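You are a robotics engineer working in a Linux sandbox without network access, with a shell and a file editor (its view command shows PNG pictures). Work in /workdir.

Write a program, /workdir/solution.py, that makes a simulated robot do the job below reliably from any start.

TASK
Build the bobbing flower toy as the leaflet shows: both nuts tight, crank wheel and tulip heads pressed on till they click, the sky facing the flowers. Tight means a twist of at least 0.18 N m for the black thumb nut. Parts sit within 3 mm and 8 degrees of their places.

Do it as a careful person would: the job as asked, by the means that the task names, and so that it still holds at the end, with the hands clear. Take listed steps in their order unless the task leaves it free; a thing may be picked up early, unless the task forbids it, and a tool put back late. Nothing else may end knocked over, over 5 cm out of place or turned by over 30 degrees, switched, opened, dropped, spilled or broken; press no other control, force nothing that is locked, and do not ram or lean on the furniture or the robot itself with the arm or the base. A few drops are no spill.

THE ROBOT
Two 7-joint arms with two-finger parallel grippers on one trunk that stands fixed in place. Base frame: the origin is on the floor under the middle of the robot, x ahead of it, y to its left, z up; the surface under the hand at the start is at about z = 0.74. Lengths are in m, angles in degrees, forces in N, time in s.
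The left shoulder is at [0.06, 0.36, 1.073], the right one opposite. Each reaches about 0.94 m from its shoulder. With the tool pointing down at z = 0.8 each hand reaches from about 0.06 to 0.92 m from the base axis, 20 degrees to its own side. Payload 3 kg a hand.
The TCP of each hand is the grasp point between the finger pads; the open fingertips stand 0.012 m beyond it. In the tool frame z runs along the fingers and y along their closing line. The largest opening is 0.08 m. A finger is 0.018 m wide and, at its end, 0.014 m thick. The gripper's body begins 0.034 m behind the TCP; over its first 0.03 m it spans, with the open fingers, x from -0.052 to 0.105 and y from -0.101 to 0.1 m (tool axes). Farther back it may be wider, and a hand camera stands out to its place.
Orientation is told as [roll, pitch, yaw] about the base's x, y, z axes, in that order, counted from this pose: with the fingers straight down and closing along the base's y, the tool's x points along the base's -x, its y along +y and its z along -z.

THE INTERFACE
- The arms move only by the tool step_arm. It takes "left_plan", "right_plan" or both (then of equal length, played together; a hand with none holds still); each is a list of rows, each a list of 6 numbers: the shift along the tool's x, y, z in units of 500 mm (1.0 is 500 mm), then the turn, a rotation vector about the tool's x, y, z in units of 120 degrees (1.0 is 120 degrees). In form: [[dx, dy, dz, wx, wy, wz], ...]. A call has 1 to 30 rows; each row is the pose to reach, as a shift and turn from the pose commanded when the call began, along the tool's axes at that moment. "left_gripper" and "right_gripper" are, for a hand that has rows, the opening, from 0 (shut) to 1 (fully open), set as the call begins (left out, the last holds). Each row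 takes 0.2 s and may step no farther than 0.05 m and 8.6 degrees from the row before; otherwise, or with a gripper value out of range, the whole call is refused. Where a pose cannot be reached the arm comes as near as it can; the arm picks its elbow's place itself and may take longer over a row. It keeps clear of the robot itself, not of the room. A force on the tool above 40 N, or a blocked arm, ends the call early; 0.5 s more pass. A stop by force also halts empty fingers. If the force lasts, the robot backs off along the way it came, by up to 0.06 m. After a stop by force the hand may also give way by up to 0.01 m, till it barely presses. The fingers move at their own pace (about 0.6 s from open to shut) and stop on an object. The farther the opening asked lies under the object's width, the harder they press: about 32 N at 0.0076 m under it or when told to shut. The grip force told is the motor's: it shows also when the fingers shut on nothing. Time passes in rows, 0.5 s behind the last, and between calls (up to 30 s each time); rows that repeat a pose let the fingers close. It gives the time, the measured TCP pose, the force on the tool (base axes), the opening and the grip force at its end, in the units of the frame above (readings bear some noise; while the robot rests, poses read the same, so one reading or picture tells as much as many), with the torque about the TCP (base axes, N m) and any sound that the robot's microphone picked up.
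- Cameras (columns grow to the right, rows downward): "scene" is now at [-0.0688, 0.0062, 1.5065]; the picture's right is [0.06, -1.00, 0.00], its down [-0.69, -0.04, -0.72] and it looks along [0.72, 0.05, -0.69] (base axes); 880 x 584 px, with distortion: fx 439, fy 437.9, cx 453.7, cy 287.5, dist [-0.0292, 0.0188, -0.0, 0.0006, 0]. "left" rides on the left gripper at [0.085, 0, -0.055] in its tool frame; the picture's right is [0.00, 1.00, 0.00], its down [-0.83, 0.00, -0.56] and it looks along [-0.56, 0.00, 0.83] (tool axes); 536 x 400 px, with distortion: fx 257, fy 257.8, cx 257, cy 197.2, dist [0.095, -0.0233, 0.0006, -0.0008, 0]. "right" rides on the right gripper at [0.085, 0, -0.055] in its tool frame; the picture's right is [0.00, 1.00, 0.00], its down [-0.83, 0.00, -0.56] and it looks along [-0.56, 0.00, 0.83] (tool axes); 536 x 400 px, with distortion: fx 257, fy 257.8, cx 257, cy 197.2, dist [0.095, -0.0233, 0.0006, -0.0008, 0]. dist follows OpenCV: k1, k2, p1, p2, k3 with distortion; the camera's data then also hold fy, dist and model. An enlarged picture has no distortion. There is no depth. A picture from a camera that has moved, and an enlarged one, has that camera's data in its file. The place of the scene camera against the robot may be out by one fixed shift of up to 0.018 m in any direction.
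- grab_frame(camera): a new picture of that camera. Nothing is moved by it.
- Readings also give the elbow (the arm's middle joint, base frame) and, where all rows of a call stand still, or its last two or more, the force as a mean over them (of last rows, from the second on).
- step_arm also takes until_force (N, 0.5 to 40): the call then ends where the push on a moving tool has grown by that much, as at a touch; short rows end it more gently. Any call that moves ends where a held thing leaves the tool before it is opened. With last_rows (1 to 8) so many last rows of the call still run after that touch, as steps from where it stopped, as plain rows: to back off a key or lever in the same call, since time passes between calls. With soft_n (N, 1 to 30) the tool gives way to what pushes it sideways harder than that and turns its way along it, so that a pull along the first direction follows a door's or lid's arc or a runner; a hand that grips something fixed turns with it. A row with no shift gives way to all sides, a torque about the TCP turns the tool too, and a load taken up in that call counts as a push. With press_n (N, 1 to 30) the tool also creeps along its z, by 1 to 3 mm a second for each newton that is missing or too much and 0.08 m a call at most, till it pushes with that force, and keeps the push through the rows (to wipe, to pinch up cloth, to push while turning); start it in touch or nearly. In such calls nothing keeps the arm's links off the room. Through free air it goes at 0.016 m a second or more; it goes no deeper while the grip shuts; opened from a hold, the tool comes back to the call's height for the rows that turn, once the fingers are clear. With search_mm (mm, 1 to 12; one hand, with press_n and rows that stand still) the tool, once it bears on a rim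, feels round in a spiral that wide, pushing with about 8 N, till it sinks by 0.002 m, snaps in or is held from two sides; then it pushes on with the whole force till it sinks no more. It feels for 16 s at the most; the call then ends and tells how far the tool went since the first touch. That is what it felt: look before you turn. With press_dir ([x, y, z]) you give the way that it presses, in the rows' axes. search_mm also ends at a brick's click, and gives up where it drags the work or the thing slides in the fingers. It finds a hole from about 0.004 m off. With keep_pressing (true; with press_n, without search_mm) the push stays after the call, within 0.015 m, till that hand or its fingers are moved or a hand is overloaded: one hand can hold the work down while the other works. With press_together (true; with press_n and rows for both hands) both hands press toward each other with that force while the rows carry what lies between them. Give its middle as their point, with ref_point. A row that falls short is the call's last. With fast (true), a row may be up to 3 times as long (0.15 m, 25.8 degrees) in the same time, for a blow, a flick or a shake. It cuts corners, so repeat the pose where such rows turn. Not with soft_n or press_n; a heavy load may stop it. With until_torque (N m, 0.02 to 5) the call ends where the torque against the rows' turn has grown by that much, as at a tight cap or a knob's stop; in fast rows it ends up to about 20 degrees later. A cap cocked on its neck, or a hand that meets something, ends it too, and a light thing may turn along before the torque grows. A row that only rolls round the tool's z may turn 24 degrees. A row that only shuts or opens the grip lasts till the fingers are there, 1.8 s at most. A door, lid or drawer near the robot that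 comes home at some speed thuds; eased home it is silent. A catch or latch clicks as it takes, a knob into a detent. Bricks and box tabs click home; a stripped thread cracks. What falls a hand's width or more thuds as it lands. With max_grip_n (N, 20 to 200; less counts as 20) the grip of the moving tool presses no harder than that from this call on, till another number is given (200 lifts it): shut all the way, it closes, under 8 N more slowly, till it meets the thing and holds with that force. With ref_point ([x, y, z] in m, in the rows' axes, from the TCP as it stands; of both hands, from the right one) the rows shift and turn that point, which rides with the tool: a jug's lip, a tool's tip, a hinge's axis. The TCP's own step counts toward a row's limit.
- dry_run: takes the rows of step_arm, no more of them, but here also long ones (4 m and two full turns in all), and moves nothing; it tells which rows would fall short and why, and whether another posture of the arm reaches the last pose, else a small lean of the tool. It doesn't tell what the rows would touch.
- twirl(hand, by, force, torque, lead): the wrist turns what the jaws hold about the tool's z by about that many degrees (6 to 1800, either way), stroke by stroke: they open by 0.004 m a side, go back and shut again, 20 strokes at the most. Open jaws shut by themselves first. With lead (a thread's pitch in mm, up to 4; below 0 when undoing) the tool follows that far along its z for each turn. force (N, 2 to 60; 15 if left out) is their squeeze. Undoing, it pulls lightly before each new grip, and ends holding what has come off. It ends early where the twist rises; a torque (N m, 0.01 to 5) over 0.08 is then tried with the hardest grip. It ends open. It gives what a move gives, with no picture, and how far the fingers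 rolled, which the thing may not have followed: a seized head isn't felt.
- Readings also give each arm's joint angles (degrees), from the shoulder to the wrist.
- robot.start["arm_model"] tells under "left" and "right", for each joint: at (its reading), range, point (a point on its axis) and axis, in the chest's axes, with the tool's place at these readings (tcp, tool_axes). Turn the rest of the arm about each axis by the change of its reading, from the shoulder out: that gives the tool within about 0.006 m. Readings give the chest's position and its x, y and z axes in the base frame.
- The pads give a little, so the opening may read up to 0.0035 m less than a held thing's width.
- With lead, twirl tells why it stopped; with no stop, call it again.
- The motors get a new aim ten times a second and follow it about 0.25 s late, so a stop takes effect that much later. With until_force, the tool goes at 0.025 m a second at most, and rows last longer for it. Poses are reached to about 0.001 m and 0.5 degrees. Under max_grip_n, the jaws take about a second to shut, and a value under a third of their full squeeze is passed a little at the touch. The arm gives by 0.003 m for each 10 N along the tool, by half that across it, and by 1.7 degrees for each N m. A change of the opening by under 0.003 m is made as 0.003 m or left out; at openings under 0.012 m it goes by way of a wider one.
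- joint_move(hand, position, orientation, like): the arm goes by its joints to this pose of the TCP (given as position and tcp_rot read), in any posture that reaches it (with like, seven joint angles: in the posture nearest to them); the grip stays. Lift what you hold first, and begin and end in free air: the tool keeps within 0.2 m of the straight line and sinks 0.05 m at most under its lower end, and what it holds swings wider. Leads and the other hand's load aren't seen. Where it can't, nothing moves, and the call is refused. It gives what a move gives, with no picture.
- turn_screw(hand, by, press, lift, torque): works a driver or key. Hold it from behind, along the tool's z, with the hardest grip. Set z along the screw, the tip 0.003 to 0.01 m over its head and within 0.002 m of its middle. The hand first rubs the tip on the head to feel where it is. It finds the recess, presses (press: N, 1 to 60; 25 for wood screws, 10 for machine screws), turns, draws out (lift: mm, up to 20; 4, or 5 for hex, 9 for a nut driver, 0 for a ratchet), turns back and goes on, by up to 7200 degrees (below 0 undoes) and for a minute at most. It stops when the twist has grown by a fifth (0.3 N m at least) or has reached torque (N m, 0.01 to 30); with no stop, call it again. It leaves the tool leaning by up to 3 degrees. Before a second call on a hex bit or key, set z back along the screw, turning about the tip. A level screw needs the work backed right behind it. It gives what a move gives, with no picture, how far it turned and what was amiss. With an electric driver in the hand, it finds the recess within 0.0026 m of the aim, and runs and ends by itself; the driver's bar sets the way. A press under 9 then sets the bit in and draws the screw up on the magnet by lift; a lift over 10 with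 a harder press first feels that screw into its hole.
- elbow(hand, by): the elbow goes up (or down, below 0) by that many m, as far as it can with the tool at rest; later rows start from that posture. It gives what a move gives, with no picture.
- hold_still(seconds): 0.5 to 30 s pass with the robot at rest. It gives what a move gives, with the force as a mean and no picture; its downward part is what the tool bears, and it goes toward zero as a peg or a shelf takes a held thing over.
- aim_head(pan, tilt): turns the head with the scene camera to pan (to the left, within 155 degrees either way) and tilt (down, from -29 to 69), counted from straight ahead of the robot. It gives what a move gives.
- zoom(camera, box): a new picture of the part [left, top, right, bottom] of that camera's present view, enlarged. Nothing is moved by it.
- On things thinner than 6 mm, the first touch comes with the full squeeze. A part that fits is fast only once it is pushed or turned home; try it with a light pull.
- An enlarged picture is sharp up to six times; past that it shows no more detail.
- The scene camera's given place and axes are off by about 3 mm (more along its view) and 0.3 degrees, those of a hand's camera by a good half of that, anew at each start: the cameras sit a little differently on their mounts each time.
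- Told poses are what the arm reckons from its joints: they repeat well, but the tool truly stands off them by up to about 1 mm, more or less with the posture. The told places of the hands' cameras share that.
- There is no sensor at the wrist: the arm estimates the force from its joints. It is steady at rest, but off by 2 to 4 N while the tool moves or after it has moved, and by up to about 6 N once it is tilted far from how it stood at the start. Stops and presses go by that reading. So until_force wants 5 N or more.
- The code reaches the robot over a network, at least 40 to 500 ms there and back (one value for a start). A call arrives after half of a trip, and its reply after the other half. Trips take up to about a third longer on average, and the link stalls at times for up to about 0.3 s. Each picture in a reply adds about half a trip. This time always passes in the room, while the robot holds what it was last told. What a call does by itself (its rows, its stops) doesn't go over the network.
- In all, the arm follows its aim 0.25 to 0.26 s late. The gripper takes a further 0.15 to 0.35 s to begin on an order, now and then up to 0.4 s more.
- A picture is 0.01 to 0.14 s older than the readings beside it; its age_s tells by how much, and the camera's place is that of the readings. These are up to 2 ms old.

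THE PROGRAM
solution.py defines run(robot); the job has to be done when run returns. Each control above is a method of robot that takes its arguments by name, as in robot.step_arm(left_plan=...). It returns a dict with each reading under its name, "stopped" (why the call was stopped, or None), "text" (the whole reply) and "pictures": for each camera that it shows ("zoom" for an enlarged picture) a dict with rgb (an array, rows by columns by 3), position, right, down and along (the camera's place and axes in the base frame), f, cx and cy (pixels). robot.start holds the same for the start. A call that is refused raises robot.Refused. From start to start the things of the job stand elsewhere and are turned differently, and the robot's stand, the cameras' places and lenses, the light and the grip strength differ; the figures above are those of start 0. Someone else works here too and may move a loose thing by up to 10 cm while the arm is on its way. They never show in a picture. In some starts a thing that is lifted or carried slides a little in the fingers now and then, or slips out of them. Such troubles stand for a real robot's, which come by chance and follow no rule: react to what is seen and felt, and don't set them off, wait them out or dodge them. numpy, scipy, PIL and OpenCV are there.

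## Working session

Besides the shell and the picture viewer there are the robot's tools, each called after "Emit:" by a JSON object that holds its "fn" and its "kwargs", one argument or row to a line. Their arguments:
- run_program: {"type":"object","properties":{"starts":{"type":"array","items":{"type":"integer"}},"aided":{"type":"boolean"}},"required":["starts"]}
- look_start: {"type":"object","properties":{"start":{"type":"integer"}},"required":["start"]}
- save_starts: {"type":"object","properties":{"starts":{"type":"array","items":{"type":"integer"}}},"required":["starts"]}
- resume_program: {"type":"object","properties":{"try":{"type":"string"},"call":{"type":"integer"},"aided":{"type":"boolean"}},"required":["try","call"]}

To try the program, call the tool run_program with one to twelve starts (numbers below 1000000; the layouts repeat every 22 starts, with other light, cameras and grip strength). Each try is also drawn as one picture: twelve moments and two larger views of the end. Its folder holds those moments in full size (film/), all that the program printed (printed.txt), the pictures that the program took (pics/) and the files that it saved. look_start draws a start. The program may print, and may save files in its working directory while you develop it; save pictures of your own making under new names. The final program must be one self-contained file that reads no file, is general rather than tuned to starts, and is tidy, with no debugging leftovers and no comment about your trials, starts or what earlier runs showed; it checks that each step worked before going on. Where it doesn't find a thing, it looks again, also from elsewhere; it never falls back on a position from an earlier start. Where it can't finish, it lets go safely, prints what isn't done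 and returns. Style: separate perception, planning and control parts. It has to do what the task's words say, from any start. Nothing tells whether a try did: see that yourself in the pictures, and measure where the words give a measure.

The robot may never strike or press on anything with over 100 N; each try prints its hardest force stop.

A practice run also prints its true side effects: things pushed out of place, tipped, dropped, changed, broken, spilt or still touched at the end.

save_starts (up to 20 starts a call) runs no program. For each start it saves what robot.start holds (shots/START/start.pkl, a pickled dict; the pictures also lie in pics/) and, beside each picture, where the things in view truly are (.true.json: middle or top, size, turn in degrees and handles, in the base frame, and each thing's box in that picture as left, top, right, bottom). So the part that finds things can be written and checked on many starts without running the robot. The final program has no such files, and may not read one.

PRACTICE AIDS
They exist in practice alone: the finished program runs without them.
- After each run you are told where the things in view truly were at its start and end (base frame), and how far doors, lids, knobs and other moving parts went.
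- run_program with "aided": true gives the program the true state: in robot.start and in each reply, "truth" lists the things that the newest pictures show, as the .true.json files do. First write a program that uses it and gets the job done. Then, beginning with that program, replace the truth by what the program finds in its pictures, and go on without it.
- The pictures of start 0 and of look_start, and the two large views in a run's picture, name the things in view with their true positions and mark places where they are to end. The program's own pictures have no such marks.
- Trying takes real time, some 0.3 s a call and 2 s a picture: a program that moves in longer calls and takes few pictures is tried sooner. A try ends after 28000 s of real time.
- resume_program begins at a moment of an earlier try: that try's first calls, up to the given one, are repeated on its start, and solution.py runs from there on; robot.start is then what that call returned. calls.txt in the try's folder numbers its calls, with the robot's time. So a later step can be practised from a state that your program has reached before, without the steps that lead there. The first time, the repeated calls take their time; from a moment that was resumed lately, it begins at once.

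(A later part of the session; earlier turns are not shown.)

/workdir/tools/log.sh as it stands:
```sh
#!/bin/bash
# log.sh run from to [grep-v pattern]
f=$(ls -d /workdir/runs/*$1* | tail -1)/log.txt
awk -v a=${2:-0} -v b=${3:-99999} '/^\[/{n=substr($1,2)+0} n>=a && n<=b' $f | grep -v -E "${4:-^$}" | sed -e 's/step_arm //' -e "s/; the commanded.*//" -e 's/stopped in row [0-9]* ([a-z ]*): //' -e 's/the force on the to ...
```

View /workdir/runs/055_start331/film.png

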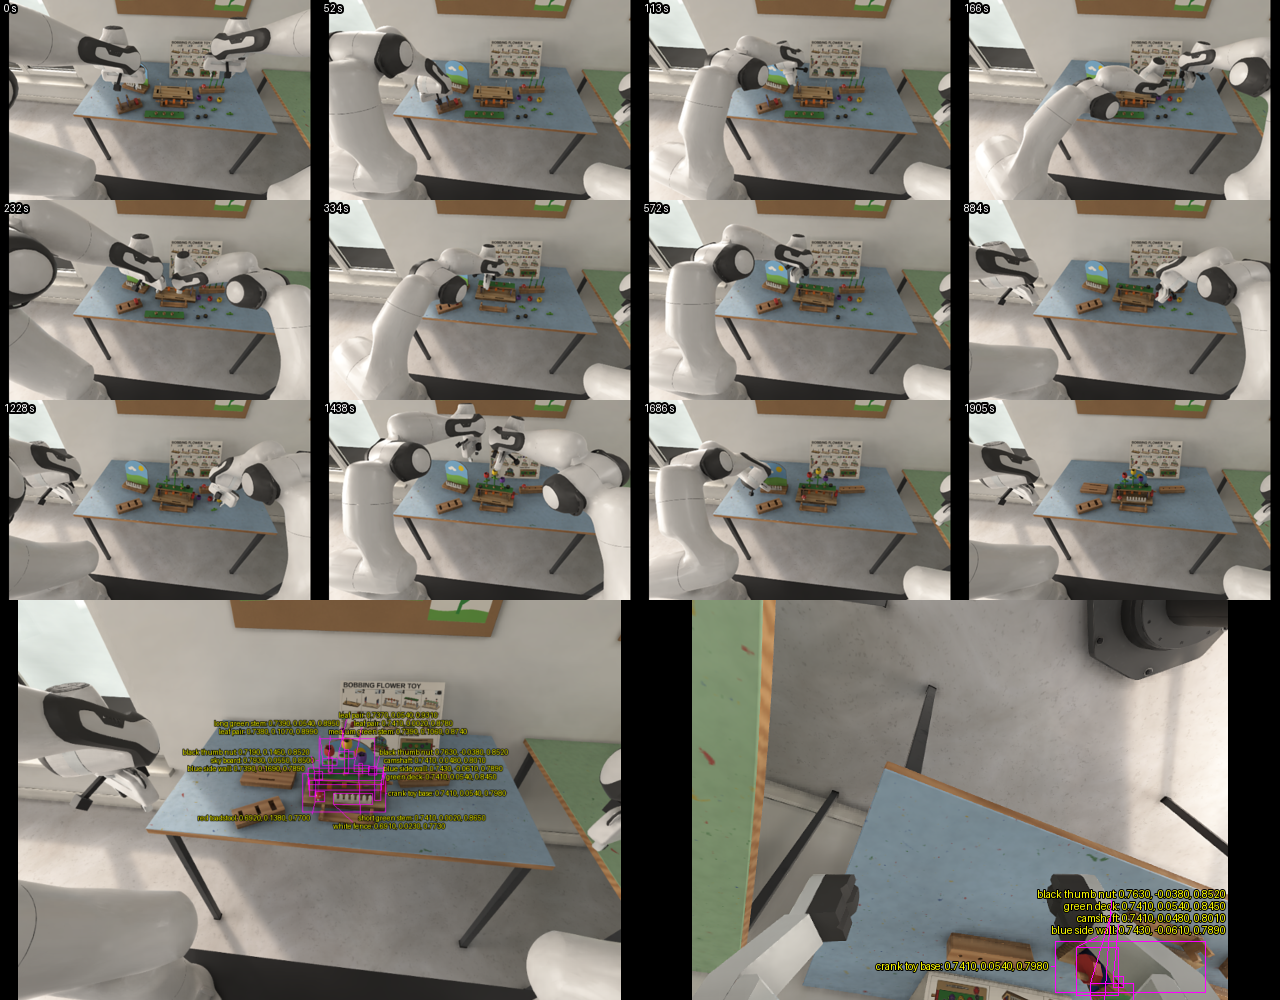

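```bash
cd /workdir && W=260 tools/log.sh 055_start336 205 242 | tail -90
```

```text
[214] left 15 {until_force: 6} [ 552.9 -112.2 767.4] yaw -45 lean 0>71 F [-0.9 -0.1 4.2] o 47.7 
[214] withdraw left
[215] left 1 {left_gripper: 0.875} [ 552.5 -111.8 765.7] yaw -45 lean 0>-19 F [1.2 0.1 1.4] o 69.8 
[216] left 10 {} [ 552. -111.9 821.2] yaw -45 lean 0>-19 F [ 0.3 -1.7 -1.5] o 69.8 
[216] plan crank wheel
[216] -> plan 
 pick right [ 555.7 -115.7 768.1] yaw 135 lean 30>135 open 70 back [ 19. -19. 48.] cost 0.0 in-part [13. 0. 4.]
 place right [ 725.4 -102.9 804.4] yaw 90 lean 30>90 open 70 back [ 0. -27. 48.] cost 0.0 in-part [14. 0. 4.] 1.1s
[216] take crank wheel
[217] left 23 {left_gripper: 1.0} [ 451.2 318.7 1001. ] yaw -32 lean 0>-5 F [ 0.9 -2.2 0.3] o 79.7 (J, [16, -22, -10, 152, -5, 49, -22]) 
[218] left 13 {} [ 399.7 549.2 1001. ] yaw -25 lean 0>141 F [-0.6 -2.3 2.2] o 79.7 
[219] right 30 {right_gripper: 0.875} [ 576.6 -135.7 816. ] yaw 135 lean 30>135 F [-1.7 -0.5 -0.4] o 70.1 (J, [12, 33, 6, 112, 29, 54, -139]) 
[220] right 3 {} [ 575.4 -135. 815.8] yaw 135 lean 30>135 F [-0.4 -0.9 -1.2] o 70.1 
[221] fit [221] crank wheel s0.87 n243 d[ 0.1 1.1 -0.3 0.1 0. -0.3] {}
[222] right 1 {} [ 570.5 -130.4 805.9] yaw 134 lean 30>134 F [-1. -1.2 0.1] o 70.1 
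[223] right 7 {until_force: 8} [ 556.1 -114.4 768.1] yaw 134 lean 30>135 F [-3.2 -1.3 -0.2] o 70.1 
[224] fit [224] crank wheel s0.97 n260 d[ 0.1 -0.3 0.2 -0. 0. -0.1] {}
[225] right 1 {right_gripper: 0.0} [ 556. -114.4 768. ] yaw 134 lean 30>135 F [-3.2 -1.2 -0.1] o 47.7 
[226] right 3 {} [ 556.4 -114.4 782.8] yaw 134 lean 30>135 F [-0.2 0. -4.6] o 47.7 
[226] carry
[227] right 20 {} [ 588.1 -131.7 834.1] yaw 108 lean 28>109 F [-1.8 -0.4 -0.9] o 0.0 (J, [13, 28, 5, 119, 41, 42, -124]) STOP the held thing left the tool
[227] !! carry the crank wheel slipped out of the fingers
[227] !! install the crank wheel slipped out of the fingers
[227] PRINT Trouble: the crank wheel slipped out of the fingers.
[227] recover
[227] survey
[228] right 29 {right_gripper: 1.0} [ 400.4 -550.2 1000.1] yaw 25 lean 0>160 F [-1.2 0.7 -1.6] o 79.7 (J, [-19, -22, -11, 153, -5, 49, -50]) 
[229] fit [229] grp s0.87 n129 d[ 1.3 0.9 -0.1 -0.1 -0. 0.2] {}
[229] fit [229] leaflet s0.87 n55 d[ 0.8 -0.3 0. 0. 0. -0. ] {}
[229] fit [229] grp s0.98 n84 d[ 1.9 0.6 0.1 -0. 0. -0.1] {}
[229] fit [229] grp s1.00 n173 d[ 2.7 0.8 -0.2 -0.1 0. -0.1] {}
[229] fit [229] grp s0.76 n129 d[ 0.1 0.2 -0. -0.1 0. 0. ] {}
[229] fit [229] grp s0.76 n129 d[ 0.1 0.2 -0. -0.1 0. 0. ] {}
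[229] fit [229] grp s0.93 n206 d[-0. -0. 0. 0. -0.1 0. ] {}
[229] fit [229] red tulip s0.97 n33 d[ 0.1 0.3 -0. -0. -0. 0.8] {}
[229] fit [229] yellow tulip s0.89 n28 d[ 0.1 0.2 -0. -0. 0. 22.2] {}
[229] fit [229] purple tulip s1.00 n25 d[-0.1 0.1 -0. 0. -0. -3.6] {}
[229] fit [229] leaf pair s0.98 n51 d[ 0.1 0.3 0. -0. 0. -0. ] {}
[229] fit [229] leaf pair s0.93 n46 d[-0. 0.1 0. -0. 0. 0. ] {}
[229] fit [229] leaf pair s1.00 n39 d[ 0.2 0. 0. -0. -0. 0.2] {}
[229] fit [229] crank wheel s0.65 n69 d[-1.4 -0.2 0. 0. 0. -6.9] {}
[229] fit [229] crank wheel s0.51 n73 d[ -0.1 -2.4 -0. 0. 0. -20.2] {}
[229] fit [229] crank wheel s0.56 n81 d[-1.8 -1.4 0. 0. 0. 13.1] {}
[229] fit [229] crank wheel s0.53 n86 d[ -1.7 3.3 0. 0. 0. -13.7] {}
[229] look_about
[230] right 17 {right_gripper: 1.0} [ 519.7 -326.9 1015.2] yaw 65 lean 16>-115 F [-2.7 0. -1.5] o 79.7 (J, [-1, -6, 10, 133, -14, 63, -49]) 
[232] right 24 {right_gripper: 1.0} [ 687.5 -225.5 1057.7] yaw 140 lean 32>-40 F [-1.1 -1.2 -2. ] o 79.7 (J, [4, 10, 13, 113, -42, 46, -96]) 
[234] right 29 {right_gripper: 1.0} [ 400.4 -550.8 1000.5] yaw 25 lean 0>0 F [-1. -1.7 0.1] o 79.7 (J, [-20, -22, -10, 153, -5, 49, -51]) 
[235] left 20 {left_gripper: 1.0} [ 506.2 78.2 1014.2] yaw -61 lean 15>116 F [ 0.9 -0.6 0.3] o 79.7 (J, [27, 7, 8, 116, -9, 70, -22]) 
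[236] left 7 {} [ 519. 21. 1015.] yaw -65 lean 16>115 F [1.3 0. 2.3] o 79.7 
[238] left 24 {left_gripper: 1.0} [ 687.9 -78.4 1057.7] yaw -140 lean 32>40 F [-0.4 0.1 0. ] o 79.7 (J, [35, 41, 12, 65, -41, 75, -85]) 
[240] left 20 {left_gripper: 1.0} [ 484.8 367.1 1058.3] yaw -58 lean 10>40 F [ 0.3 -2.4 -0.7] o 79.7 (J, [9, -24, -8, 148, -13, 50, -49]) 
[241] left 13 {} [ 400.8 549.8 1000.3] yaw -25 lean 0>-142 F [ 0.1 -0.1 1.7] o 79.7 
[242] fit [231, 233, 237, 239, 242] crank wheel s0.09 n399 d[-3. 5.6 -1.1 4.2 1.4 -2.5] {}
[242] fit [231, 233, 237, 239, 242] crank wheel s0.21 n533 d[-1.3 0.3 1.4 0.1 7.6 -4.8] {left: [-0.8, -0.6, -0.4], right: [0.5, 0.3, 0.2], scene: [1.3, 1.1, 1.0]}
[242] Traceback (most recent call last):
 File "solution.py", line 3068, in run
 try: left=b.build()
 ~~~~~~~^^
 File "solution.py", line 2889, in build
 going = self.add(thing, seat)
 File "solution.py", line 2867, in add
 if self.rig.readings["time"] > PATIENCE or not self.persist(2, lambda: self.locate(thing.root, [seat.pose])):
 ~~~~~~~~~~~~^^^^^^^^^^^^^^^^^^^^^^^^^^^^^^^^^^^^^^^^^^^^^^^^^
 File "solution.py", line 2851, in persist
 step(*arguments)
 ~~~~^^^^^^^^^^^^
 File "solution.py", line 2867, in <lambda>
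 if self.rig.readings["time"] > PATIENCE or not self.persist(2, lambda: self.locate(thing.root, [seat.pose])):
 ~~~~~~~~~~~^^^^^^^^^^^^^^^^^^^^^^^^^
 File "solution.py", line 2342, in locate
 best = better(best, search_anyhow(self.world, root, self.look_about(area), area, near), 0)
 ~~~~~~~~~~~~~^^^^^^^^^^^^^^^^^^^^^^^^^^^^^^^^^^^^^^^^^^^^^^^^^^^^^
 File "solution.py", line 3006, in search_anyhow
 t=time.time(); g=_search_anyhow(world,root,views,area,likely)
 ~~~~~~~~~~~~~~^^^^^^^^^^^^^^^^^^^^^^^^^^^^^^
 File "solution.py", line 1046, in search_anyhow
 guess = better(guess, search_fallen(world, root, views, area), 0)
 ~~~~~~~~~~~~~^^^^^^^^^^^^^^^^^^^^^^^^^^
 File "solution.py", line 1022, in search_fallen
 for spot in itertools.islice(patches(views, paint, points, known, 1.3 * shape.radius), 3):
 ~~~~~~~~~~~~~~~~^^^^^^^^^^^^^^^^^^^^^^^^^^^^^^^^^^^^^^^^^^^^^^^^^^^^^^^^^^^^^
 File "solution.py", line 840, in patches
 votes.append(paint_map(view, paint, known, 0.003 * view.focal / np.median(depth))[row, column] * view.shows(pixels))
 ~~~~~~~~~^^^^^^^^^^^^^^^^^^^^^^^^^^^^^^^^^^^^^^^^^^^^^^^^^^^^^^^^^^^
 File "solution.py", line 831, in paint_map
 return cv2.GaussianBlur(view.chances(paint) * cv2.erode(free, None), (0, 0), max(blur, 0.6))
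 ~~~~~~~~~~~~~~~~^^^^^^^^^^^^^^^^^^^^^^^^^^^^^^^^^^^^^^^^^^^^^^^^^^^^^^^^^^^^^^^^^^^^^
cv2.error: OpenCV(4.12.0) /io/opencv/modules/imgproc/src/smooth.dispatch.cpp:293: error: (-215:Assertion failed) ksize.width > 0 && ksize.width % 2 == 1 && ksize.height > 0 && ksize.height % 2 == 1 in function createGaussianKernels
[242] END [CRASH]
```

```bash
cd /workdir && W=300 tools/log.sh 055_start345 505 546 | tail -120
```

```text
[528] fit [528] leaflet s0.61 n57 d[10.7 0. 0.1 0. -0. -3.3] {}
[528] fit [528] leaflet s0.49 n51 d[ 4.1 3. 0. -0. -0. -0.3] {}
[528] fit [528] leaflet s0.61 n57 d[-4.2 -0. -0. 0. -0. 5.9] {}
[528] fit [528] grp s1.00 n160 d[-0. 0. -0.1 0. 0. 0. ] {}
[528] fit [528] grp s0.71 n119 d[ 0.2 0.1 0.1 -0. 0.1 -0.1] {}
[528] fit [528] grp s0.71 n119 d[ 0.2 0.1 0.1 -0. 0.1 -0.1] {}
[528] fit [528] grp s0.80 n157 d[ 0.6 -0.4 -0.1 0. 0. 0. ] {}
[529] right 19 {} [ 623.3 -243.6 843. ] yaw 18 lean 16>6 F [-0.7 -2. 0. ] o 32.2 (J, [6, 40, 11, 93, 163, -33, -172]) 
[529] TEXT right hand out of reach, approached as far as the arm can: row 16 (row 16: joint 5, 6 at its end (1 is at the shoulder); short by 0.029 m and 3.0 degrees) | stops so far: 1
[530] right 12 {} [ 621.9 -251.5 846.7] yaw 19 lean 16>6 F [-0.6 -0.8 -1.4] o 32.2 
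[530] TEXT right hand out of reach, approached as far as the arm can: row 1 (row 1: joint 5, 6 at its end (1 is at the shoulder); short by 0.02 m and 2.0 degrees) | stops so far: 1
[531] left 9 {} [ 400.5 550.3 1100.5] yaw -25 lean 0>2 F [ 2.2 -0.3 -0.3] o 80.0 
[532] left 12 {left_gripper: 1.0} [ 399.6 549.8 1000.1] yaw -25 lean 0>-171 F [1.1 0.3 1.6] o 80.0 
[533] right 14 {} [ 620.4 -261.2 846.1] yaw 18 lean 15>6 F [-1.2 0. -0.8] o 32.2 
[533] TEXT right hand out of reach, approached as far as the arm can: row 4 (row 4: joint 5, 6 at its end (1 is at the shoulder); short by 0.018 m and 2.0 degrees) | stops so far: 1
[534] right 14 {} [ 619.8 -270.8 845.6] yaw 19 lean 15>7 F [-1.3 -0.2 0. ] o 32.2 
[534] TEXT right hand out of reach, approached as far as the arm can: row 4 (row 4: joint 5, 6 at its end (1 is at the shoulder); short by 0.017 m and 2.0 degrees) | stops so far: 1
[534] !! recover the right hand fell short of its goal
[534] PRINT Trouble: the right hand fell short of its goal.
[534] recover
[535] elbow right 0 {by: 0.15} [ 619.8 -270.6 845.2] yaw 19 lean 15>7 F [-1.3 -0.2 -0.2] o 32.2 (J, [1, 39, 13, 95, 163, -32, -175]) 
[535] TEXT right hand out of reach, approached as far as the arm can: row 1 | stops so far: 1
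[535] survey
[536] fit [536] grp s0.89 n121 d[-0. -0. -0.1 0.1 -0. -0.1] {}
[536] fit [536] leaflet s0.79 n56 d[ 0. 0.3 0.1 -0. -0. -0.2] {}
[536] fit [536] leaflet s0.79 n56 d[ 4.9 -4.7 0.1 -0.1 -0. -0.2] {}
[536] fit [536] leaflet s0.79 n56 d[-4.9 0.3 0.1 -0. -0. 2.9] {}
[536] fit [536] leaflet s0.53 n59 d[ 2.3 0.6 0. -0. -0. -0.1] {}
[536] fit [536] grp s0.98 n88 d[-0.1 -0.1 -0.1 0. -0. -0.2] {}
[536] fit [536] grp s1.00 n160 d[ 0.1 0. -0.1 0. 0. 0. ] {}
[536] fit [536] grp s0.82 n121 d[ 0. -0.3 0.1 -0. 0. 0.1] {}
[536] fit [536] grp s1.00 n84 d[-0.1 -1.4 -0. -0. 0. -0.1] {}
[536] lay_down right
[537] right 26 {} [ 593.8 -178.7 819.7] yaw 61 lean 17>-16 F [-1.2 -0.9 0.2] o 32.2 (J, [27, 42, -3, 94, 164, -32, -203]) 
[537] TEXT right hand out of reach, approached as far as the arm can: row 10 (row 10: joint 5, 6 at its end (1 is at the shoulder); short by 0.008 m and 3.0 degrees) | stops so far: 1
[537] !! lay_down the right hand fell short of its goal
[537] !! recover the right hand fell short of its goal
[537] PRINT Trouble: the right hand fell short of its goal.
[537] recover
[538] elbow right 0 {by: 0.15} [ 593.6 -178.7 819.6] yaw 61 lean 17>-16 F [-1. -1.1 0. ] o 32.2 (J, [27, 42, -3, 94, 164, -32, -203]) 
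[538] TEXT right hand out of reach, approached as far as the arm can: row 1 | stops so far: 1
[538] survey
[539] fit [539] grp s0.82 n121 d[-0.1 0.1 -0.1 0. -0. 0. ] {}
[539] fit [539] leaflet s0.48 n48 d[-0.9 2.5 -0. -0. 0. -0.1] {}
[539] fit [539] leaflet s0.46 n50 d[ 3.3 2.8 0. -0. -0. 0.1] {}
[539] fit [539] leaflet s0.47 n49 d[-5.9 -5.1 -0. -0. 0. -3. ] {}
[539] fit [539] leaflet s0.35 n37 d[ 2.3 6.3 0. 0. -0. -0. ] {}
[539] fit [539] leaflet s0.42 n50 d[13.2 7.8 0.1 -0. -0. 3.1] {}
[539] fit [539] grp s0.98 n88 d[-0.1 -0. -0. 0. 0. -0. ] {}
[539] fit [539] grp s1.00 n160 d[-0. -0. -0.1 0. 0. -0. ] {}
[539] fit [539] grp s0.83 n121 d[ 0.1 0.1 0.1 -0. 0.1 0. ] {}
[539] fit [539] leaflet s0.44 n50 d[ 6.3 5.5 0. -0. -0. 3.5] {}
[539] fit [539] leaflet s0.49 n49 d[ 2.1 -2.2 0. -0. -0. -2.4] {}
[539] fit [539] leaflet s0.44 n50 d[-3.6 5.5 -0. -0. -0. 6.5] {}
[539] fit [539] leaflet s0.44 n50 d[ 6.3 10.5 0. -0. -0. 9.5] {}
[539] fit [539] leaflet s0.04 n9 d[ 0.1 0. 0. 0. 0. -0.3] {}
[539] fit [539] leaflet s0.02 n6 d[ 0.1 0.2 0. -0. -0. 0.9] {}
[539] fit [539] leaflet s0.03 n8 d[ 0.4 0.6 0. 0. -0. 2.4] {}
[539] fit [539] leaflet s0.46 n46 d[ 4.5 -1.3 0. -0. -0. 1.3] {}
[539] lay_down right
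[540] right 20 {} [ 589.2 -165.5 818.5] yaw 67 lean 17>-17 F [-2.4 0.2 -0.6] o 32.2 (J, [30, 43, -5, 93, 165, -33, -208]) 
[540] TEXT right hand out of reach, approached as far as the arm can: row 5 (row 5: joint 5, 6, 7 at its end (1 is at the shoulder); short by 0.015 m and 6.0 degrees) | stops so far: 1
[540] !! lay_down the right hand fell short of its goal
[540] !! recover the right hand fell short of its goal
[540] PRINT Trouble: the right hand fell short of its goal.
[540] recover
[541] elbow right 0 {by: 0.15} [ 589.2 -165.9 818.4] yaw 67 lean 17>-16 F [-2.7 -0.2 -0.5] o 32.2 (J, [30, 43, -5, 93, 165, -33, -208]) 
[541] TEXT right hand out of reach, approached as far as the arm can: row 1 | stops so far: 1
[541] survey
[542] fit [542] grp s0.84 n122 d[ 0.1 -0.1 -0.1 0.1 -0. 0. ] {}
[542] fit [542] leaflet s0.42 n48 d[-1.1 2.4 -0. -0. 0. -0.3] {}
[542] fit [542] leaflet s0.47 n47 d[ 3.5 2.8 0. -0. -0. 0.1] {}
[542] fit [542] leaflet s0.30 n50 d[-7.4 0.4 -0. -0. 0. 2.2] {}
[542] fit [542] leaflet s0.30 n37 d[13.2 2.6 0.1 -0. -0. 3.1] {}
[542] fit [542] leaflet s0.47 n47 d[-1.4 -7.1 -0. -0. 0. -2.9] {}
[542] fit [542] grp s0.98 n88 d[-0. -0.1 -0. 0. 0. 0. ] {}
[542] fit [542] grp s1.00 n160 d[-0. -0. -0.1 0. 0. 0. ] {}
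[542] fit [542] grp s0.81 n121 d[ 0.2 0.1 0.1 -0. 0. -0. ] {}
[542] fit [542] leaflet s0.25 n17 d[ 3.9 6.2 0. 0. -0. 1.6] {}
[542] fit [542] leaflet s0.20 n15 d[-3.7 10.2 -0. 0. -0. -1. ] {}
[542] fit [542] leaflet s0.45 n49 d[ 1.6 0.6 0. -0. -0. 0.6] {}
[542] fit [542] leaflet s0.15 n16 d[ 5.1 1.3 0. 0. -0. 3.2] {}
[542] fit [542] leaflet s0.43 n46 d[ 3.9 -1.4 0. 0. -0.1 1.3] {}
[542] fit [542] leaflet s0.05 n12 d[-0. -0.1 0. -0. 0. 0.5] {}
[542] fit [542] leaflet s0.05 n6 d[ 0.7 1.1 0. 0. -0. 3.8] {}
[542] fit [542] leaflet s0.42 n50 d[2.4 0.8 0. 0. 0. 1.1] {}
[542] lay_down right
[543] right 19 {} [ 586.5 -157.9 817.7] yaw 71 lean 18>-18 F [-1.9 -2.5 0.9] o 32.2 (J, [32, 43, -5, 93, 163, -33, -209]) 
[543] TEXT right hand out of reach, approached as far as the arm can: row 4 (row 4: joint 5, 6, 7 at its end (1 is at the shoulder); short by 0.006 m and 3.0 degrees) | stops so far: 1
[543] !! lay_down the right hand fell short of its goal
[543] !! recover the right hand fell short of its goal
[543] PRINT Trouble: the right hand fell short of its goal.
[543] recover
[544] elbow right 0 {by: 0.15} [ 586.5 -157.9 817.7] yaw 71 lean 18>-18 F [-1.9 -2.7 0.9] o 32.2 (J, [32, 43, -5, 93, 163, -33, -209]) 
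[544] TEXT right hand out of reach, approached as far as the arm can: row 1 | stops so far: 1
[544] survey
[545] fit [545] grp s0.81 n118 d[ 0. 0.1 -0.1 0. -0. 0. ] {}
[545] fit [545] leaflet s0.40 n47 d[-0.9 2.6 -0. -0. -0. -0.1] {}
[545] fit [545] leaflet s0.47 n47 d[ 3.4 2.4 0. -0. -0. 0.1] {}
[545] fit [545] leaflet s0.47 n47 d[-6.5 -2.6 -0. -0. 0. -3. ] {}
[545] fit [545] leaflet s0.32 n47 d[-2.8 0.6 -0. -0. 0. -0.7] {}
[545] fit [545] leaflet s0.46 n48 d[13.2 7.5 0.1 -0. -0. 3.1] {}
[545] fit [545] grp s1.00 n86 d[ 0. 0. -0. 0. 0. 0.] {}
[545] fit [545] grp s1.00 n160 d[-0. -0. -0.1 0. 0. -0. ] {}
[545] fit [545] grp s0.82 n121 d[ 0.1 0. 0.1 -0. 0.1 0. ] {}
[545] fit [545] leaflet s0.15 n15 d[ 9.5 9.2 0.1 0. -0. 0.7] {}
[545] fit [545] leaflet s0.15 n12 d[ 0.9 7.8 0. 0. -0. 0.4] {}
[545] fit [545] leaflet s0.44 n48 d[ 1.5 0.4 0. -0. -0. 0.6] {}
[545] fit [545] leaflet s0.31 n48 d[-3.9 -1.8 -0. -0. 0. -0.6] {}
[545] fit [545] leaflet s0.04 n10 d[-0.1 -0.5 -0. -0. 0. 1.6] {}
[545] fit [545] leaflet s0.43 n46 d[ 3.9 -1.4 0. 0. -0.1 1.3] {}
[545] fit [545] leaflet s0.03 n7 d[-0.1 -0.1 -0. -0. 0. -0.4] {}
[545] fit [545] leaflet s0.03 n8 d[ 0.1 0.2 0. 0. -0. 0.8] {}
[545] lay_down right
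[546] right 18 {} [ 583.4 -151.6 816.9] yaw 74 lean 18>-18 F [ 1. -0.6 0.7] o 32.2 (J, [33, 43, -5, 94, 161, -33, -210]) 
[546] TEXT right hand out of reach, approached as far as the arm can: row 4 (row 4: joint 6, 7 at its end (1 is at the shoulder); short by 0.008 m and 3.0 degrees) | stops so far: 1
[546] !! lay_down the right hand fell short of its goal
[546] !! recover the right hand fell short of its goal
[546] PRINT Trouble: the right hand fell short of its goal.
[546] END [toadstool, fence, sky]
```

```bash
cd /workdir && cat src/60_control.py src/70_job.py | head -480
```

```text
# ======================================================================================================
# Control
# ======================================================================================================

class Mishap(Exception):
    """Something didn't go as planned; the step may be tried again."""


class Hindrance(Mishap):
    """An arm can't go on, as something or the robot itself is in its way."""


class Sensor:
    """What is known of one camera."""

    def __init__(self, picture):
        self.told = Camera(picture["position"], [picture["right"], picture["down"], picture["along"]], picture["f"],
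                           (picture["cx"], picture["cy"]), np.shape(picture["rgb"])[1::-1])
        self.error, self.palette = np.zeros(3), None


class Arm:
    """One arm with its gripper. A held thing is its load; while it works at close quarters, it is engaged in a grip."""

    STILL_ROWS = 3

    def __init__(self, rig, side):
        self.rig, self.side, self.load, self.load_width, self.engaged = rig, side, None, 0.0, None

    @property
    def pose(self):
        T = shift(self.rig.readings[self.side + "_position"])
        T[:3, :3] = Rotation.from_euler("xyz", self.rig.readings[self.side + "_tcp_rot"], degrees=True).as_matrix()
        return T @ DOWN

    @property
    def opening(self):
        return self.rig.readings[self.side + "_opening"]

    @property
    def force(self):
        return np.array(self.rig.readings[self.side + "_contact_force"])

    @property
    def joints(self):
        return np.array(self.rig.readings[self.side + "_joint angles"])

    @property
    def elbow(self):
        return np.array(self.rig.readings[self.side + "_elbow"])

    @property
    def other(self):
        return self.rig.arms[HANDS[1 - HANDS.index(self.side)]]

    @property
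    def holding(self):
        return self.side, inverse(self.load.local), self.load_width

    @property
    def fingers(self):
        return [(FINGER, self.pose @ T @ shift(0, self.opening / 2, 0)) for T in spins(Z, 180)]

    @property
    def links(self):
        """All of the arm that can hide something from a camera."""
        ends = SHOULDERS[self.side], self.elbow, arm_rods(self.side, self.pose)[1][0]
        return [(HAND, self.pose), *self.fingers, *[(LIMB, shift(a) @ turn_onto(Z, b - a)) for a, b in zip(ends, ends[1:])]]

    def run(self, poses, opening=None, **options):
        """Runs through the poses. False if a touch that was asked for ended that early."""
        poses, detours = list(poses), 0
        if opening is not None:
            options[self.side + "_gripper"] = float(np.clip(opening / WIDE_OPEN, 0, 1))
        while poses:
            back = inverse(self.pose)
            if norm(at(back @ poses[0])) > 0.049 or norm(turn_vector(back @ poses[0])) > 8.5:
                poses, detours = glide(self.side, self.pose, poses[0], 0.03) + poses[1:], detours + 1
            if detours > 3:
                raise Hindrance(f"the {self.side} hand doesn't get on")
            rows = [np.append(at(back @ T) / 0.5, turn_vector(back @ T) / 120) for T in poses[:30]]
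            count = max(1, next((k for k, row in enumerate(rows) if max(norm(row[:3]), norm(row[3:])) > 1), len(rows)))
            reply = self.rig.call("step_arm", **{self.side + "_plan": np.array(rows[:count]).tolist()}, **options)
            stopped = reply["stopped"] or ""
            poses = poses[count:]
            options.pop(self.side + "_gripper", None)
            if self.load and ("left the tool" in stopped or self.opening < 0.002):
                name = self.load.kind.name
                self.load.forget()
                self.load = None
                raise Mishap(f"the {name} slipped out of the fingers")
            if "passed its limit" in stopped or (stopped and not {"until_force", "search_mm"} & set(options)):
                raise Mishap(f"the {self.side} arm was stopped: {stopped}")
            if stopped:
                return False
        return True

    def line(self, goal, step=0.012, settle=True, **options):
        """Goes straight to a pose near by."""
        poses = glide(self.side, self.pose, goal, step, 5.0)
        return self.run(poses + poses[-1:] * (self.STILL_ROWS * settle), **options)

    def unwind(self, goal, joints):
        """Goes through free air to a pose, in the posture nearest to these joint angles; False if there is no way."""
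        angles = Rotation.from_matrix((goal @ DOWN)[:3, :3]).as_euler("xyz", degrees=True)
        try:
            self.rig.call("joint_move", hand=self.side, position=at(goal).tolist(), orientation=angles.tolist(), like=joints)
        except Mishap:
            return False
        return True

    def raise_elbow(self):
        self.rig.call("elbow", hand=self.side, by=0.15)

    def press(self, way, force, rows=5, **options):
        """Creeps along a way till the tool pushes with that force."""
        self.run([self.pose] * rows, press_n=force, press_dir=(way @ self.pose[:3, :3]).tolist(), **options)

    def twirl(self, by, force, torque):
        """Turns a nut stroke by stroke, and tells whether the twist has reached that torque."""
        stopped = self.rig.call("twirl", hand=self.side, by=by, force=force, torque=torque, lead=PITCH)["stopped"]
        if stopped and "twist" not in stopped:
            raise Mishap(f"the {self.side} arm was stopped: {stopped}")
        return bool(stopped)

    def set_opening(self, opening, **options):
        self.run([self.pose], opening, **options)

    def grip(self, width, **options):
        """Shuts the fingers, and tells whether they have met something of about that width."""
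        self.set_opening(0, **options)
        return width * 0.8 - 0.003 < self.opening < width * 1.1 + 0.002


class Rig:
    """The robot: its arms and its cameras."""

    def __init__(self, robot):
        self.robot, self.readings, self.clicks = robot, robot.start, 0
        self.arms = {side: Arm(self, side) for side in HANDS}
        self.sensors = {name: Sensor(robot.start["pictures"][name]) for name in ("scene", *HANDS)}

    def call(self, tool, **arguments):
        try:
            reply = getattr(self.robot, tool)(**arguments)
        except self.robot.Refused as refusal:
            raise Mishap(f"{tool} was refused: {refusal}") from None
        if "left_position" in reply:
            self.readings = reply
        self.clicks += any(sound in str(reply.get("heard")) for sound in ("snap", "click"))
        return reply

    def camera(self, name):
        camera, error = copy.copy(self.sensors[name].told), self.sensors[name].error
        if name in self.arms:
            T = self.arms[name].pose
            camera.origin, camera.axes = apply(T, EYE + error), EYE_AXES @ T[:3, :3].T
        else:
            camera.origin = camera.origin + error
        return camera

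    def look(self, name, points, slack=0.0003):
        """An enlarged picture of these points."""
        camera = self.camera(name)
        picture = self.call("zoom", camera=name, box=camera.box_around(points))["pictures"]["zoom"]
        hands = [link for arm in self.arms.values() for link in arm.links]
        view = View(picture, name, camera, slack, hands, self.sensors[name].palette)
        if view.palette is None:
            pixels = view.project(grid(steps(0.53, 0.95, 0.015), steps(-0.55, 0.55, 0.015), [TABLE]))[0]
            view.palette = self.sensors[name].palette = Palette(view.colours(pixels[view.shows(pixels)][None])[0])
        return view


# ======================================================================================================
# The job
# ======================================================================================================

PARKED = {"left": tool_pose((0.40, 0.55, 1.0), -25), "right": tool_pose((0.40, -0.55, 1.0), 25)}
WAITING = {"left": tool_pose((0.62, 0.42, 0.97), -25), "right": tool_pose((0.62, -0.42, 0.97), 25)}
PARKED_JOINTS = [-22, -25, -8, 152, -4, 53, -51]
HOVER = 0.005
PATIENCE = 4800.0   # after so many seconds no further attempt is begun


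def ball(centre, radius):
    return centre + radius * np.vstack([np.eye(3), -np.eye(3)])


def corners_of(things, margin=0.008):
    return np.vstack([ball(corner, margin) for thing in things for corner in apply(thing.pose, thing.shape.corners)])


def nearly_at(thing, pose):
    return norm(apply(pose, thing.shape.corners) - apply(thing.pose, thing.shape.corners)) < 0.03


class Handler:
    """Finds things, takes them, carries them and puts them down.

    upset:     something has gone wrong, and the hands and the table have yet to be seen to.
    stuck:     at this step, there has been no way for the part before.
    failures:  for each failed attempt at this step, the tool poses that it led to."""

    def __init__(self, robot):
        self.rig, self.world = Rig(robot), World()
        self.arms, self.upset, self.stuck, self.aims, self.failures = self.rig.arms, False, False, [], []

    # ---- Getting about

    def space(self, arm=None, without=(), aloof=False):
        """What there is to keep clear of; for a given arm, the other arm too, and by a wide berth if it is to keep aloof."""
        clouds = self.world.clouds([*without, arm and arm.load])
        if arm:
            clouds.append(arm_cloud(arm.other.side, arm.other.pose))
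        if aloof:
            clouds.append(forearm_reserve(arm.other.side, arm.other.pose, arm.other.elbow))
        return Space(clouds, sum(self.failures[1:], []))

    def travel(self, arm, goal, opening=None, tolerance=0.012):
        """Takes a hand to a pose by a clear way."""
        space, hand = self.space(arm), (arm.opening if opening is None else opening, arm.load)
        stretches = (route(arm.side, arm.pose, goal, self.space(arm, aloof=True), *hand)
                     or route(arm.side, arm.pose, goal, space, *hand))
        if stretches is None and space.hand_gap(arm.side, arm.pose, *hand) < 0.02:
            arm.line(way_out(arm.side, arm.pose, space, arm.opening, arm.load), 0.005, until_force=12)
            stretches = route(arm.side, arm.pose, goal, space, *hand)
        if stretches is None:
            raise Hindrance(f"there is no clear way for the {arm.side} hand")
        poses = [T for stretch in stretches for T in stretch + stretch[-1:]]
        arm.run(poses + poses[-1:] * 2, opening)
        if norm(at(arm.pose) - at(goal)) > tolerance:
            raise Hindrance(f"the {arm.side} hand fell short of its goal")

    def retire(self, arm):
        """Takes a hand out of the way, and brings its elbow up again, as that wanders from move to move.

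        A hand with a load stays over the table."""
        place = WAITING[arm.side] if arm.load else PARKED[arm.side]
        if norm(at(arm.pose) - at(place)) > 0.02:
            self.travel(arm, place, None if arm.load else WIDE_OPEN, 0.15)
        for _ in range(0 if arm.load else 3):
            if abs(arm.joints - PARKED_JOINTS).max() > 25 and not arm.unwind(PARKED[arm.side], PARKED_JOINTS):
                arm.raise_elbow()

    def park(self, *arms):
        """Retires hands. Where the arms hinder each other, the upper hand rises, and then both go as they can."""
        try:
            for arm in arms:
                self.retire(arm)
        except Hindrance:
            upper, lower = sorted(self.arms.values(), key=lambda arm: -arm.pose[2, 3])
            if not upper.engaged and upper.pose[2, 3] < 1.2:
                upper.line(within_reach(upper.side, shift(0, 0, min(1.24 - upper.pose[2, 3], 0.1)) @ upper.pose), 0.02)
            for arm in (upper, lower):
                with contextlib.suppress(Hindrance):
                    if not arm.engaged:
                        self.retire(arm)
            for arm in arms:
                self.retire(arm)

    def recover(self):
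        """Backs the hands out of wherever they were working, and looks at everything anew."""
        for arm in sorted(self.arms.values(), key=lambda arm: arm.load is None):
            if arm.engaged and arm.load:
                station = arm.engaged.station
                if arm.line(shift(station.way * station.length) @ arm.pose, 0.004, until_force=15):
                    arm.engaged = None
            if arm.engaged:
                self.withdraw(arm)
            if arm.load:
                arm.raise_elbow()
        self.survey()
        self.upset = False
        for arm in self.arms.values():
            if arm.load and arm.load.doubts > 2 and arm.load.kind.steady:
                self.lay_down(arm)
            elif arm.load and arm.load.doubts > 1:
                self.park(arm)

    # ---- Looking

    def overview(self):
        (x, y), (dx, dy) = WORK_AREA
        return self.rig.look("scene", np.vstack([grid((x - dx, x + dx), (y - dy, y + dy), [TABLE]), (x + dx, y, TABLE + 0.25)]))

    def calibrate_hand(self, arm):
        """Finds how a hand's camera sits, from its own fingers seen against the table."""
        for x, y in ((0.52, 0.33), (0.48, 0.25), (0.56, 0.4)):
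            T = tool_pose((x, y * np.sign(SHOULDERS[arm.side][1]), 1.02), lean=-12)
            arm.run(glide(arm.side, arm.pose, T, 0.04) + [T] * 4, WIDE_OPEN)
            view = self.rig.look(arm.side, apply(arm.pose, grid((-0.02, 0.02), (-0.06, 0.06), [0])))
            error = mount_error(view, arm.fingers)
            if error is not None:
                self.rig.sensors[arm.side].error = error @ arm.pose[:3, :3]
                arm.run(glide(arm.side, arm.pose, PARKED[arm.side], 0.04))
                return
        raise Mishap(f"the {arm.side} camera doesn't show its fingers")

    def calibrate_head(self):
        """Finds how the head's camera sits, from the toy's base as a hand's camera sees it."""
        base, arm = self.world.base, self.arms["right"]
        if not find(self.world, base, [self.overview()]):
            raise Mishap("the base isn't in sight")
        head = self.rig.look("scene", corners_of([base], 0.02), 0.015)
        rough, views = base.pose, []
        for yaw in (0, 70):
            T = shift(base.middle[0], base.middle[1], 1.0) @ turn(Z, yaw) @ shift(-0.14, 0, 0) @ DOWN
            self.travel(arm, within_reach(arm.side, T))
            views.append(self.rig.look(arm.side, corners_of([base], 0.03)))
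        self.park(arm)
        if not track(self.world, base, views, spread=(10, 10, 1, 0.2, 0.2, 10)):
            raise Mishap("the base isn't in sight")
        self.rig.sensors["scene"].error += at(base.pose) - at(rough)
        head.origin = head.origin + at(base.pose) - at(rough)
        fixed = Guess(base.shape, base.pose, base.pose, np.zeros(6))
        fit([fixed], [head])
        self.rig.sensors["scene"].error += fixed.camera_shifts["scene"]

    def survey(self):
        """Brings the place of everything on the table up to date, as the head sees it."""
        self.park(*[arm for arm in self.arms.values() if not arm.load])
        world, views = self.world, [self.overview()]
        missing = [root for root in world.things if root.parent is None
                   and (not root.known or (in_sight(world, root, views[0]) and not track(world, root, views)))]
        for root in missing:
            if root.kind.holds:
                root.forget()
        for root in missing:
            find(world, root, views)

    def look_about(self, area):
        """Pictures of an area from above and from several sides, the hands' first."""
        (x, y), half = area
        points, views = grid((x - half[0], x + half[0]), (y - half[1], y + half[1]), (TABLE, TABLE + 0.1)), []
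        for side, yaw, dip in (("right", 65, 52), ("right", 140, 68), ("left", -65, 52), ("left", -140, 68)):
            arm = self.arms[side]
            T = within_reach(side, looking(np.array([x, y, TABLE + 0.02]), yaw, dip, 0.42))
            if not arm.other.load and route(side, arm.pose, T, self.space(arm), WIDE_OPEN):
                self.park(arm.other)
                self.travel(arm, T, WIDE_OPEN, 0.05)
                views.append(self.rig.look(side, points, 0.001))
        self.park(*self.arms.values())
        return views + [self.rig.look("scene", points, 0.002)]

    def locate(self, root, likely=()):
        """Makes sure of a thing that is lost or hasn't been found: searches the table piece by piece from near by."""
        if root.known and not root.lost:
            return
        likely = [*likely, root.pose] if root.known else likely
        hints = [np.clip(point[:2], (0.6, -0.48), (0.85, 0.48)) for point in (root.middle if root.known else None, root.last_seen)
                 if point is not None]
        spots = grid((0.63, 0.83), (-0.12, 0.12, -0.36, 0.36))
        root.forget()
        searched, best = [], None
        for spot in hints + sorted(spots, key=lambda spot: norm(spot - hints[-1]) if hints else 0):
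            if all(norm(spot - other) > 0.06 for other in searched):
                searched.append(spot)
                area = (spot, (0.14, 0.14))
                near = [T for T in likely if norm(at(T)[:2] - spot) < 0.15]
                best = better(best, search_anyhow(self.world, root, self.look_about(area), area, near), 0)
                if trusted(best) and best.support > 0.72 - 0.03 * len(searched):
                    break
        if not settle_fallen(self.world, root, best):
            raise Mishap(f"the {root.kind.name} can't be found")

    def sight(self, thing, arm):
        """Corrects a standing thing's pose with a hand's camera. If it can't be made out between the fingers, their grip will tell."""
        world, root = self.world, thing.root
        views = [self.rig.look(arm.side, corners_of([thing], 0.012 if thing is root else 0.025))]
        if arm.engaged and not in_sight(world, thing, views[0]):
            return
        stem = next((part for part in world.moving_parts() if part.kind in STEMS and thing.rides_on(part)), None)
        if stem:
            track_stem(world, stem, views)
        elif not track(world, root, views) and not arm.engaged:
            if root.kind.holds:
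                root.forget()
            raise Mishap(f"the {root.kind.name} isn't where it was")
        if thing not in (root, stem):
            guess = refit(world, thing, views, SEATED if root is world.base else (1, 1, 0.3, 2, 2, 2))
            if trusted(guess):
                thing.pose = guess.pose
            elif not arm.engaged:
                thing.forget()
                raise Mishap(f"the {thing.kind.name} isn't where it was")

    def sight_load(self, arm):
        """Looks how a load lies in the fingers; with the head too, if the hand's own camera leaves a doubt."""
        world, thing = self.world, arm.load
        views = [self.rig.look(arm.side, corners_of([thing], 0.015))]
        if not track_held(world, thing, arm.pose, views, convincing):
            track_held(world, thing, arm.pose, views + [self.rig.look("scene", corners_of([thing], 0.04), 0.0025)])

    def eyes_on(self, arm, scope, things):
        """The cameras to watch a hand's work with: its own, and the head's or the other hand's, brought to the side."""
        helper, first = arm.other, self.rig.camera(arm.side).origin
        shapes = [(thing.shape, thing.pose) for thing in things]
        others = self.world.placed(things) + arm.links
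        by_head = 0.6 * view_worth(self.rig.camera("scene").origin, scope, first, shapes, others + helper.links)
        if not helper.engaged:
            space = self.space(helper, aloof=True)
            for worth, T in lookouts(helper.side, scope, first, shapes, others, space)[:3]:
                if worth > max(by_head, 0.1) and route(helper.side, helper.pose, T, space, WIDE_OPEN):
                    self.aims.append(T)
                    self.travel(helper, T, WIDE_OPEN, np.inf)
                    return [arm.side, helper.side]
        return [arm.side, "scene"] if by_head > 0.1 else [arm.side]

    # ---- Taking and letting go

    def stopovers(self, thing, usual, space):
        """Where a part may be put down on its way: as it usually rests, or else anyhow."""
        kind, racks = thing.kind, self.world.racks
        if kind is FENCE and not usual and thing.parent not in racks:
            return perches(kind, racks[1::2], space)
        return resting_places(kind, kind.rests[:kind.steady if usual or not kind.steady else None], space)

    def plan(self, thing, goals):
        """The first carry of a chain that brings a thing to one of the goals, or None.

        If it can, it takes the usual grasps; and it puts the thing down on the way rather than stretch an arm to the utmost."""
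        kind, space = thing.kind, self.space(without=[thing])
        holding = thing.parent.holding if isinstance(thing.parent, Arm) else None
        for usual in (True, False):
            last_resort = None
            for direct in (True, False):
                layers = [[first_station(thing, space)], *([] if direct else [self.stopovers(thing, usual, space)]), goals]
                chain = plan_carries(kind, grasps(kind.holds) if usual else all_grasps(kind), layers, space, holding)
                if chain and all(overreach(grip.side, grip.tool) < 0.001 for grips in chain for grip in grips if grip):
                    return chain[0]
                last_resort = last_resort or chain
            if last_resort:
                return last_resort[0]
        return None

    def reach_for(self, thing, grip):
        """Brings the open fingers round a thing."""
        arm, believed, self.aims = self.arms[grip.side], thing.pose, [grip.tool]

        def tool():
            return thing.kind.like(thing.pose, believed) @ inverse(believed) @ grip.tool

        if not arm.other.engaged:
            self.park(arm.other)
        if abs(arm.joints[2]) > 45:
            self.park(arm)
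        self.travel(arm, shift(grip.back) @ grip.tool, grip.opening)
        self.sight(thing, arm)
        if norm(at(tool()) - at(grip.tool)) > 0.015:
            raise Mishap(f"the {thing.kind.name} has been moved")
        arm.line(shift(grip.back * 0.8) @ tool(), settle=False)
        arm.engaged = grip
        arrived = arm.line(tool(), until_force=8)
        self.sight(thing, arm)
        if not arrived or norm(at(tool()) - at(arm.pose)) > 0.005:
            raise Mishap(f"the fingers didn't get round the {thing.kind.name}")
        if norm(at(tool()) - at(arm.pose)) > 0.001:
            arm.line(tool(), 0.002, until_force=8)
        return arm

    def pinch(self, thing, grip):
        arm = self.reach_for(thing, grip)
        if not arm.grip(grip.width):
            raise Mishap(f"the fingers didn't close on the {thing.kind.name}")
        return arm

    def take(self, thing, grip):
        arm = self.pinch(thing, grip)
        thing.attach(arm, grip.station.pose if thing.kind is SKY else None)
        arm.load, arm.load_width = thing, arm.opening
        arm.line(shift(grip.station.way * grip.station.length) @ arm.pose, 0.006, settle=False)
        arm.engaged = None

    def withdraw(self, arm, parent=None):
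        """Opens the fingers and backs away."""
        grip, arm.engaged = arm.engaged, None
        if arm.load:
            arm.load.attach(parent)
```

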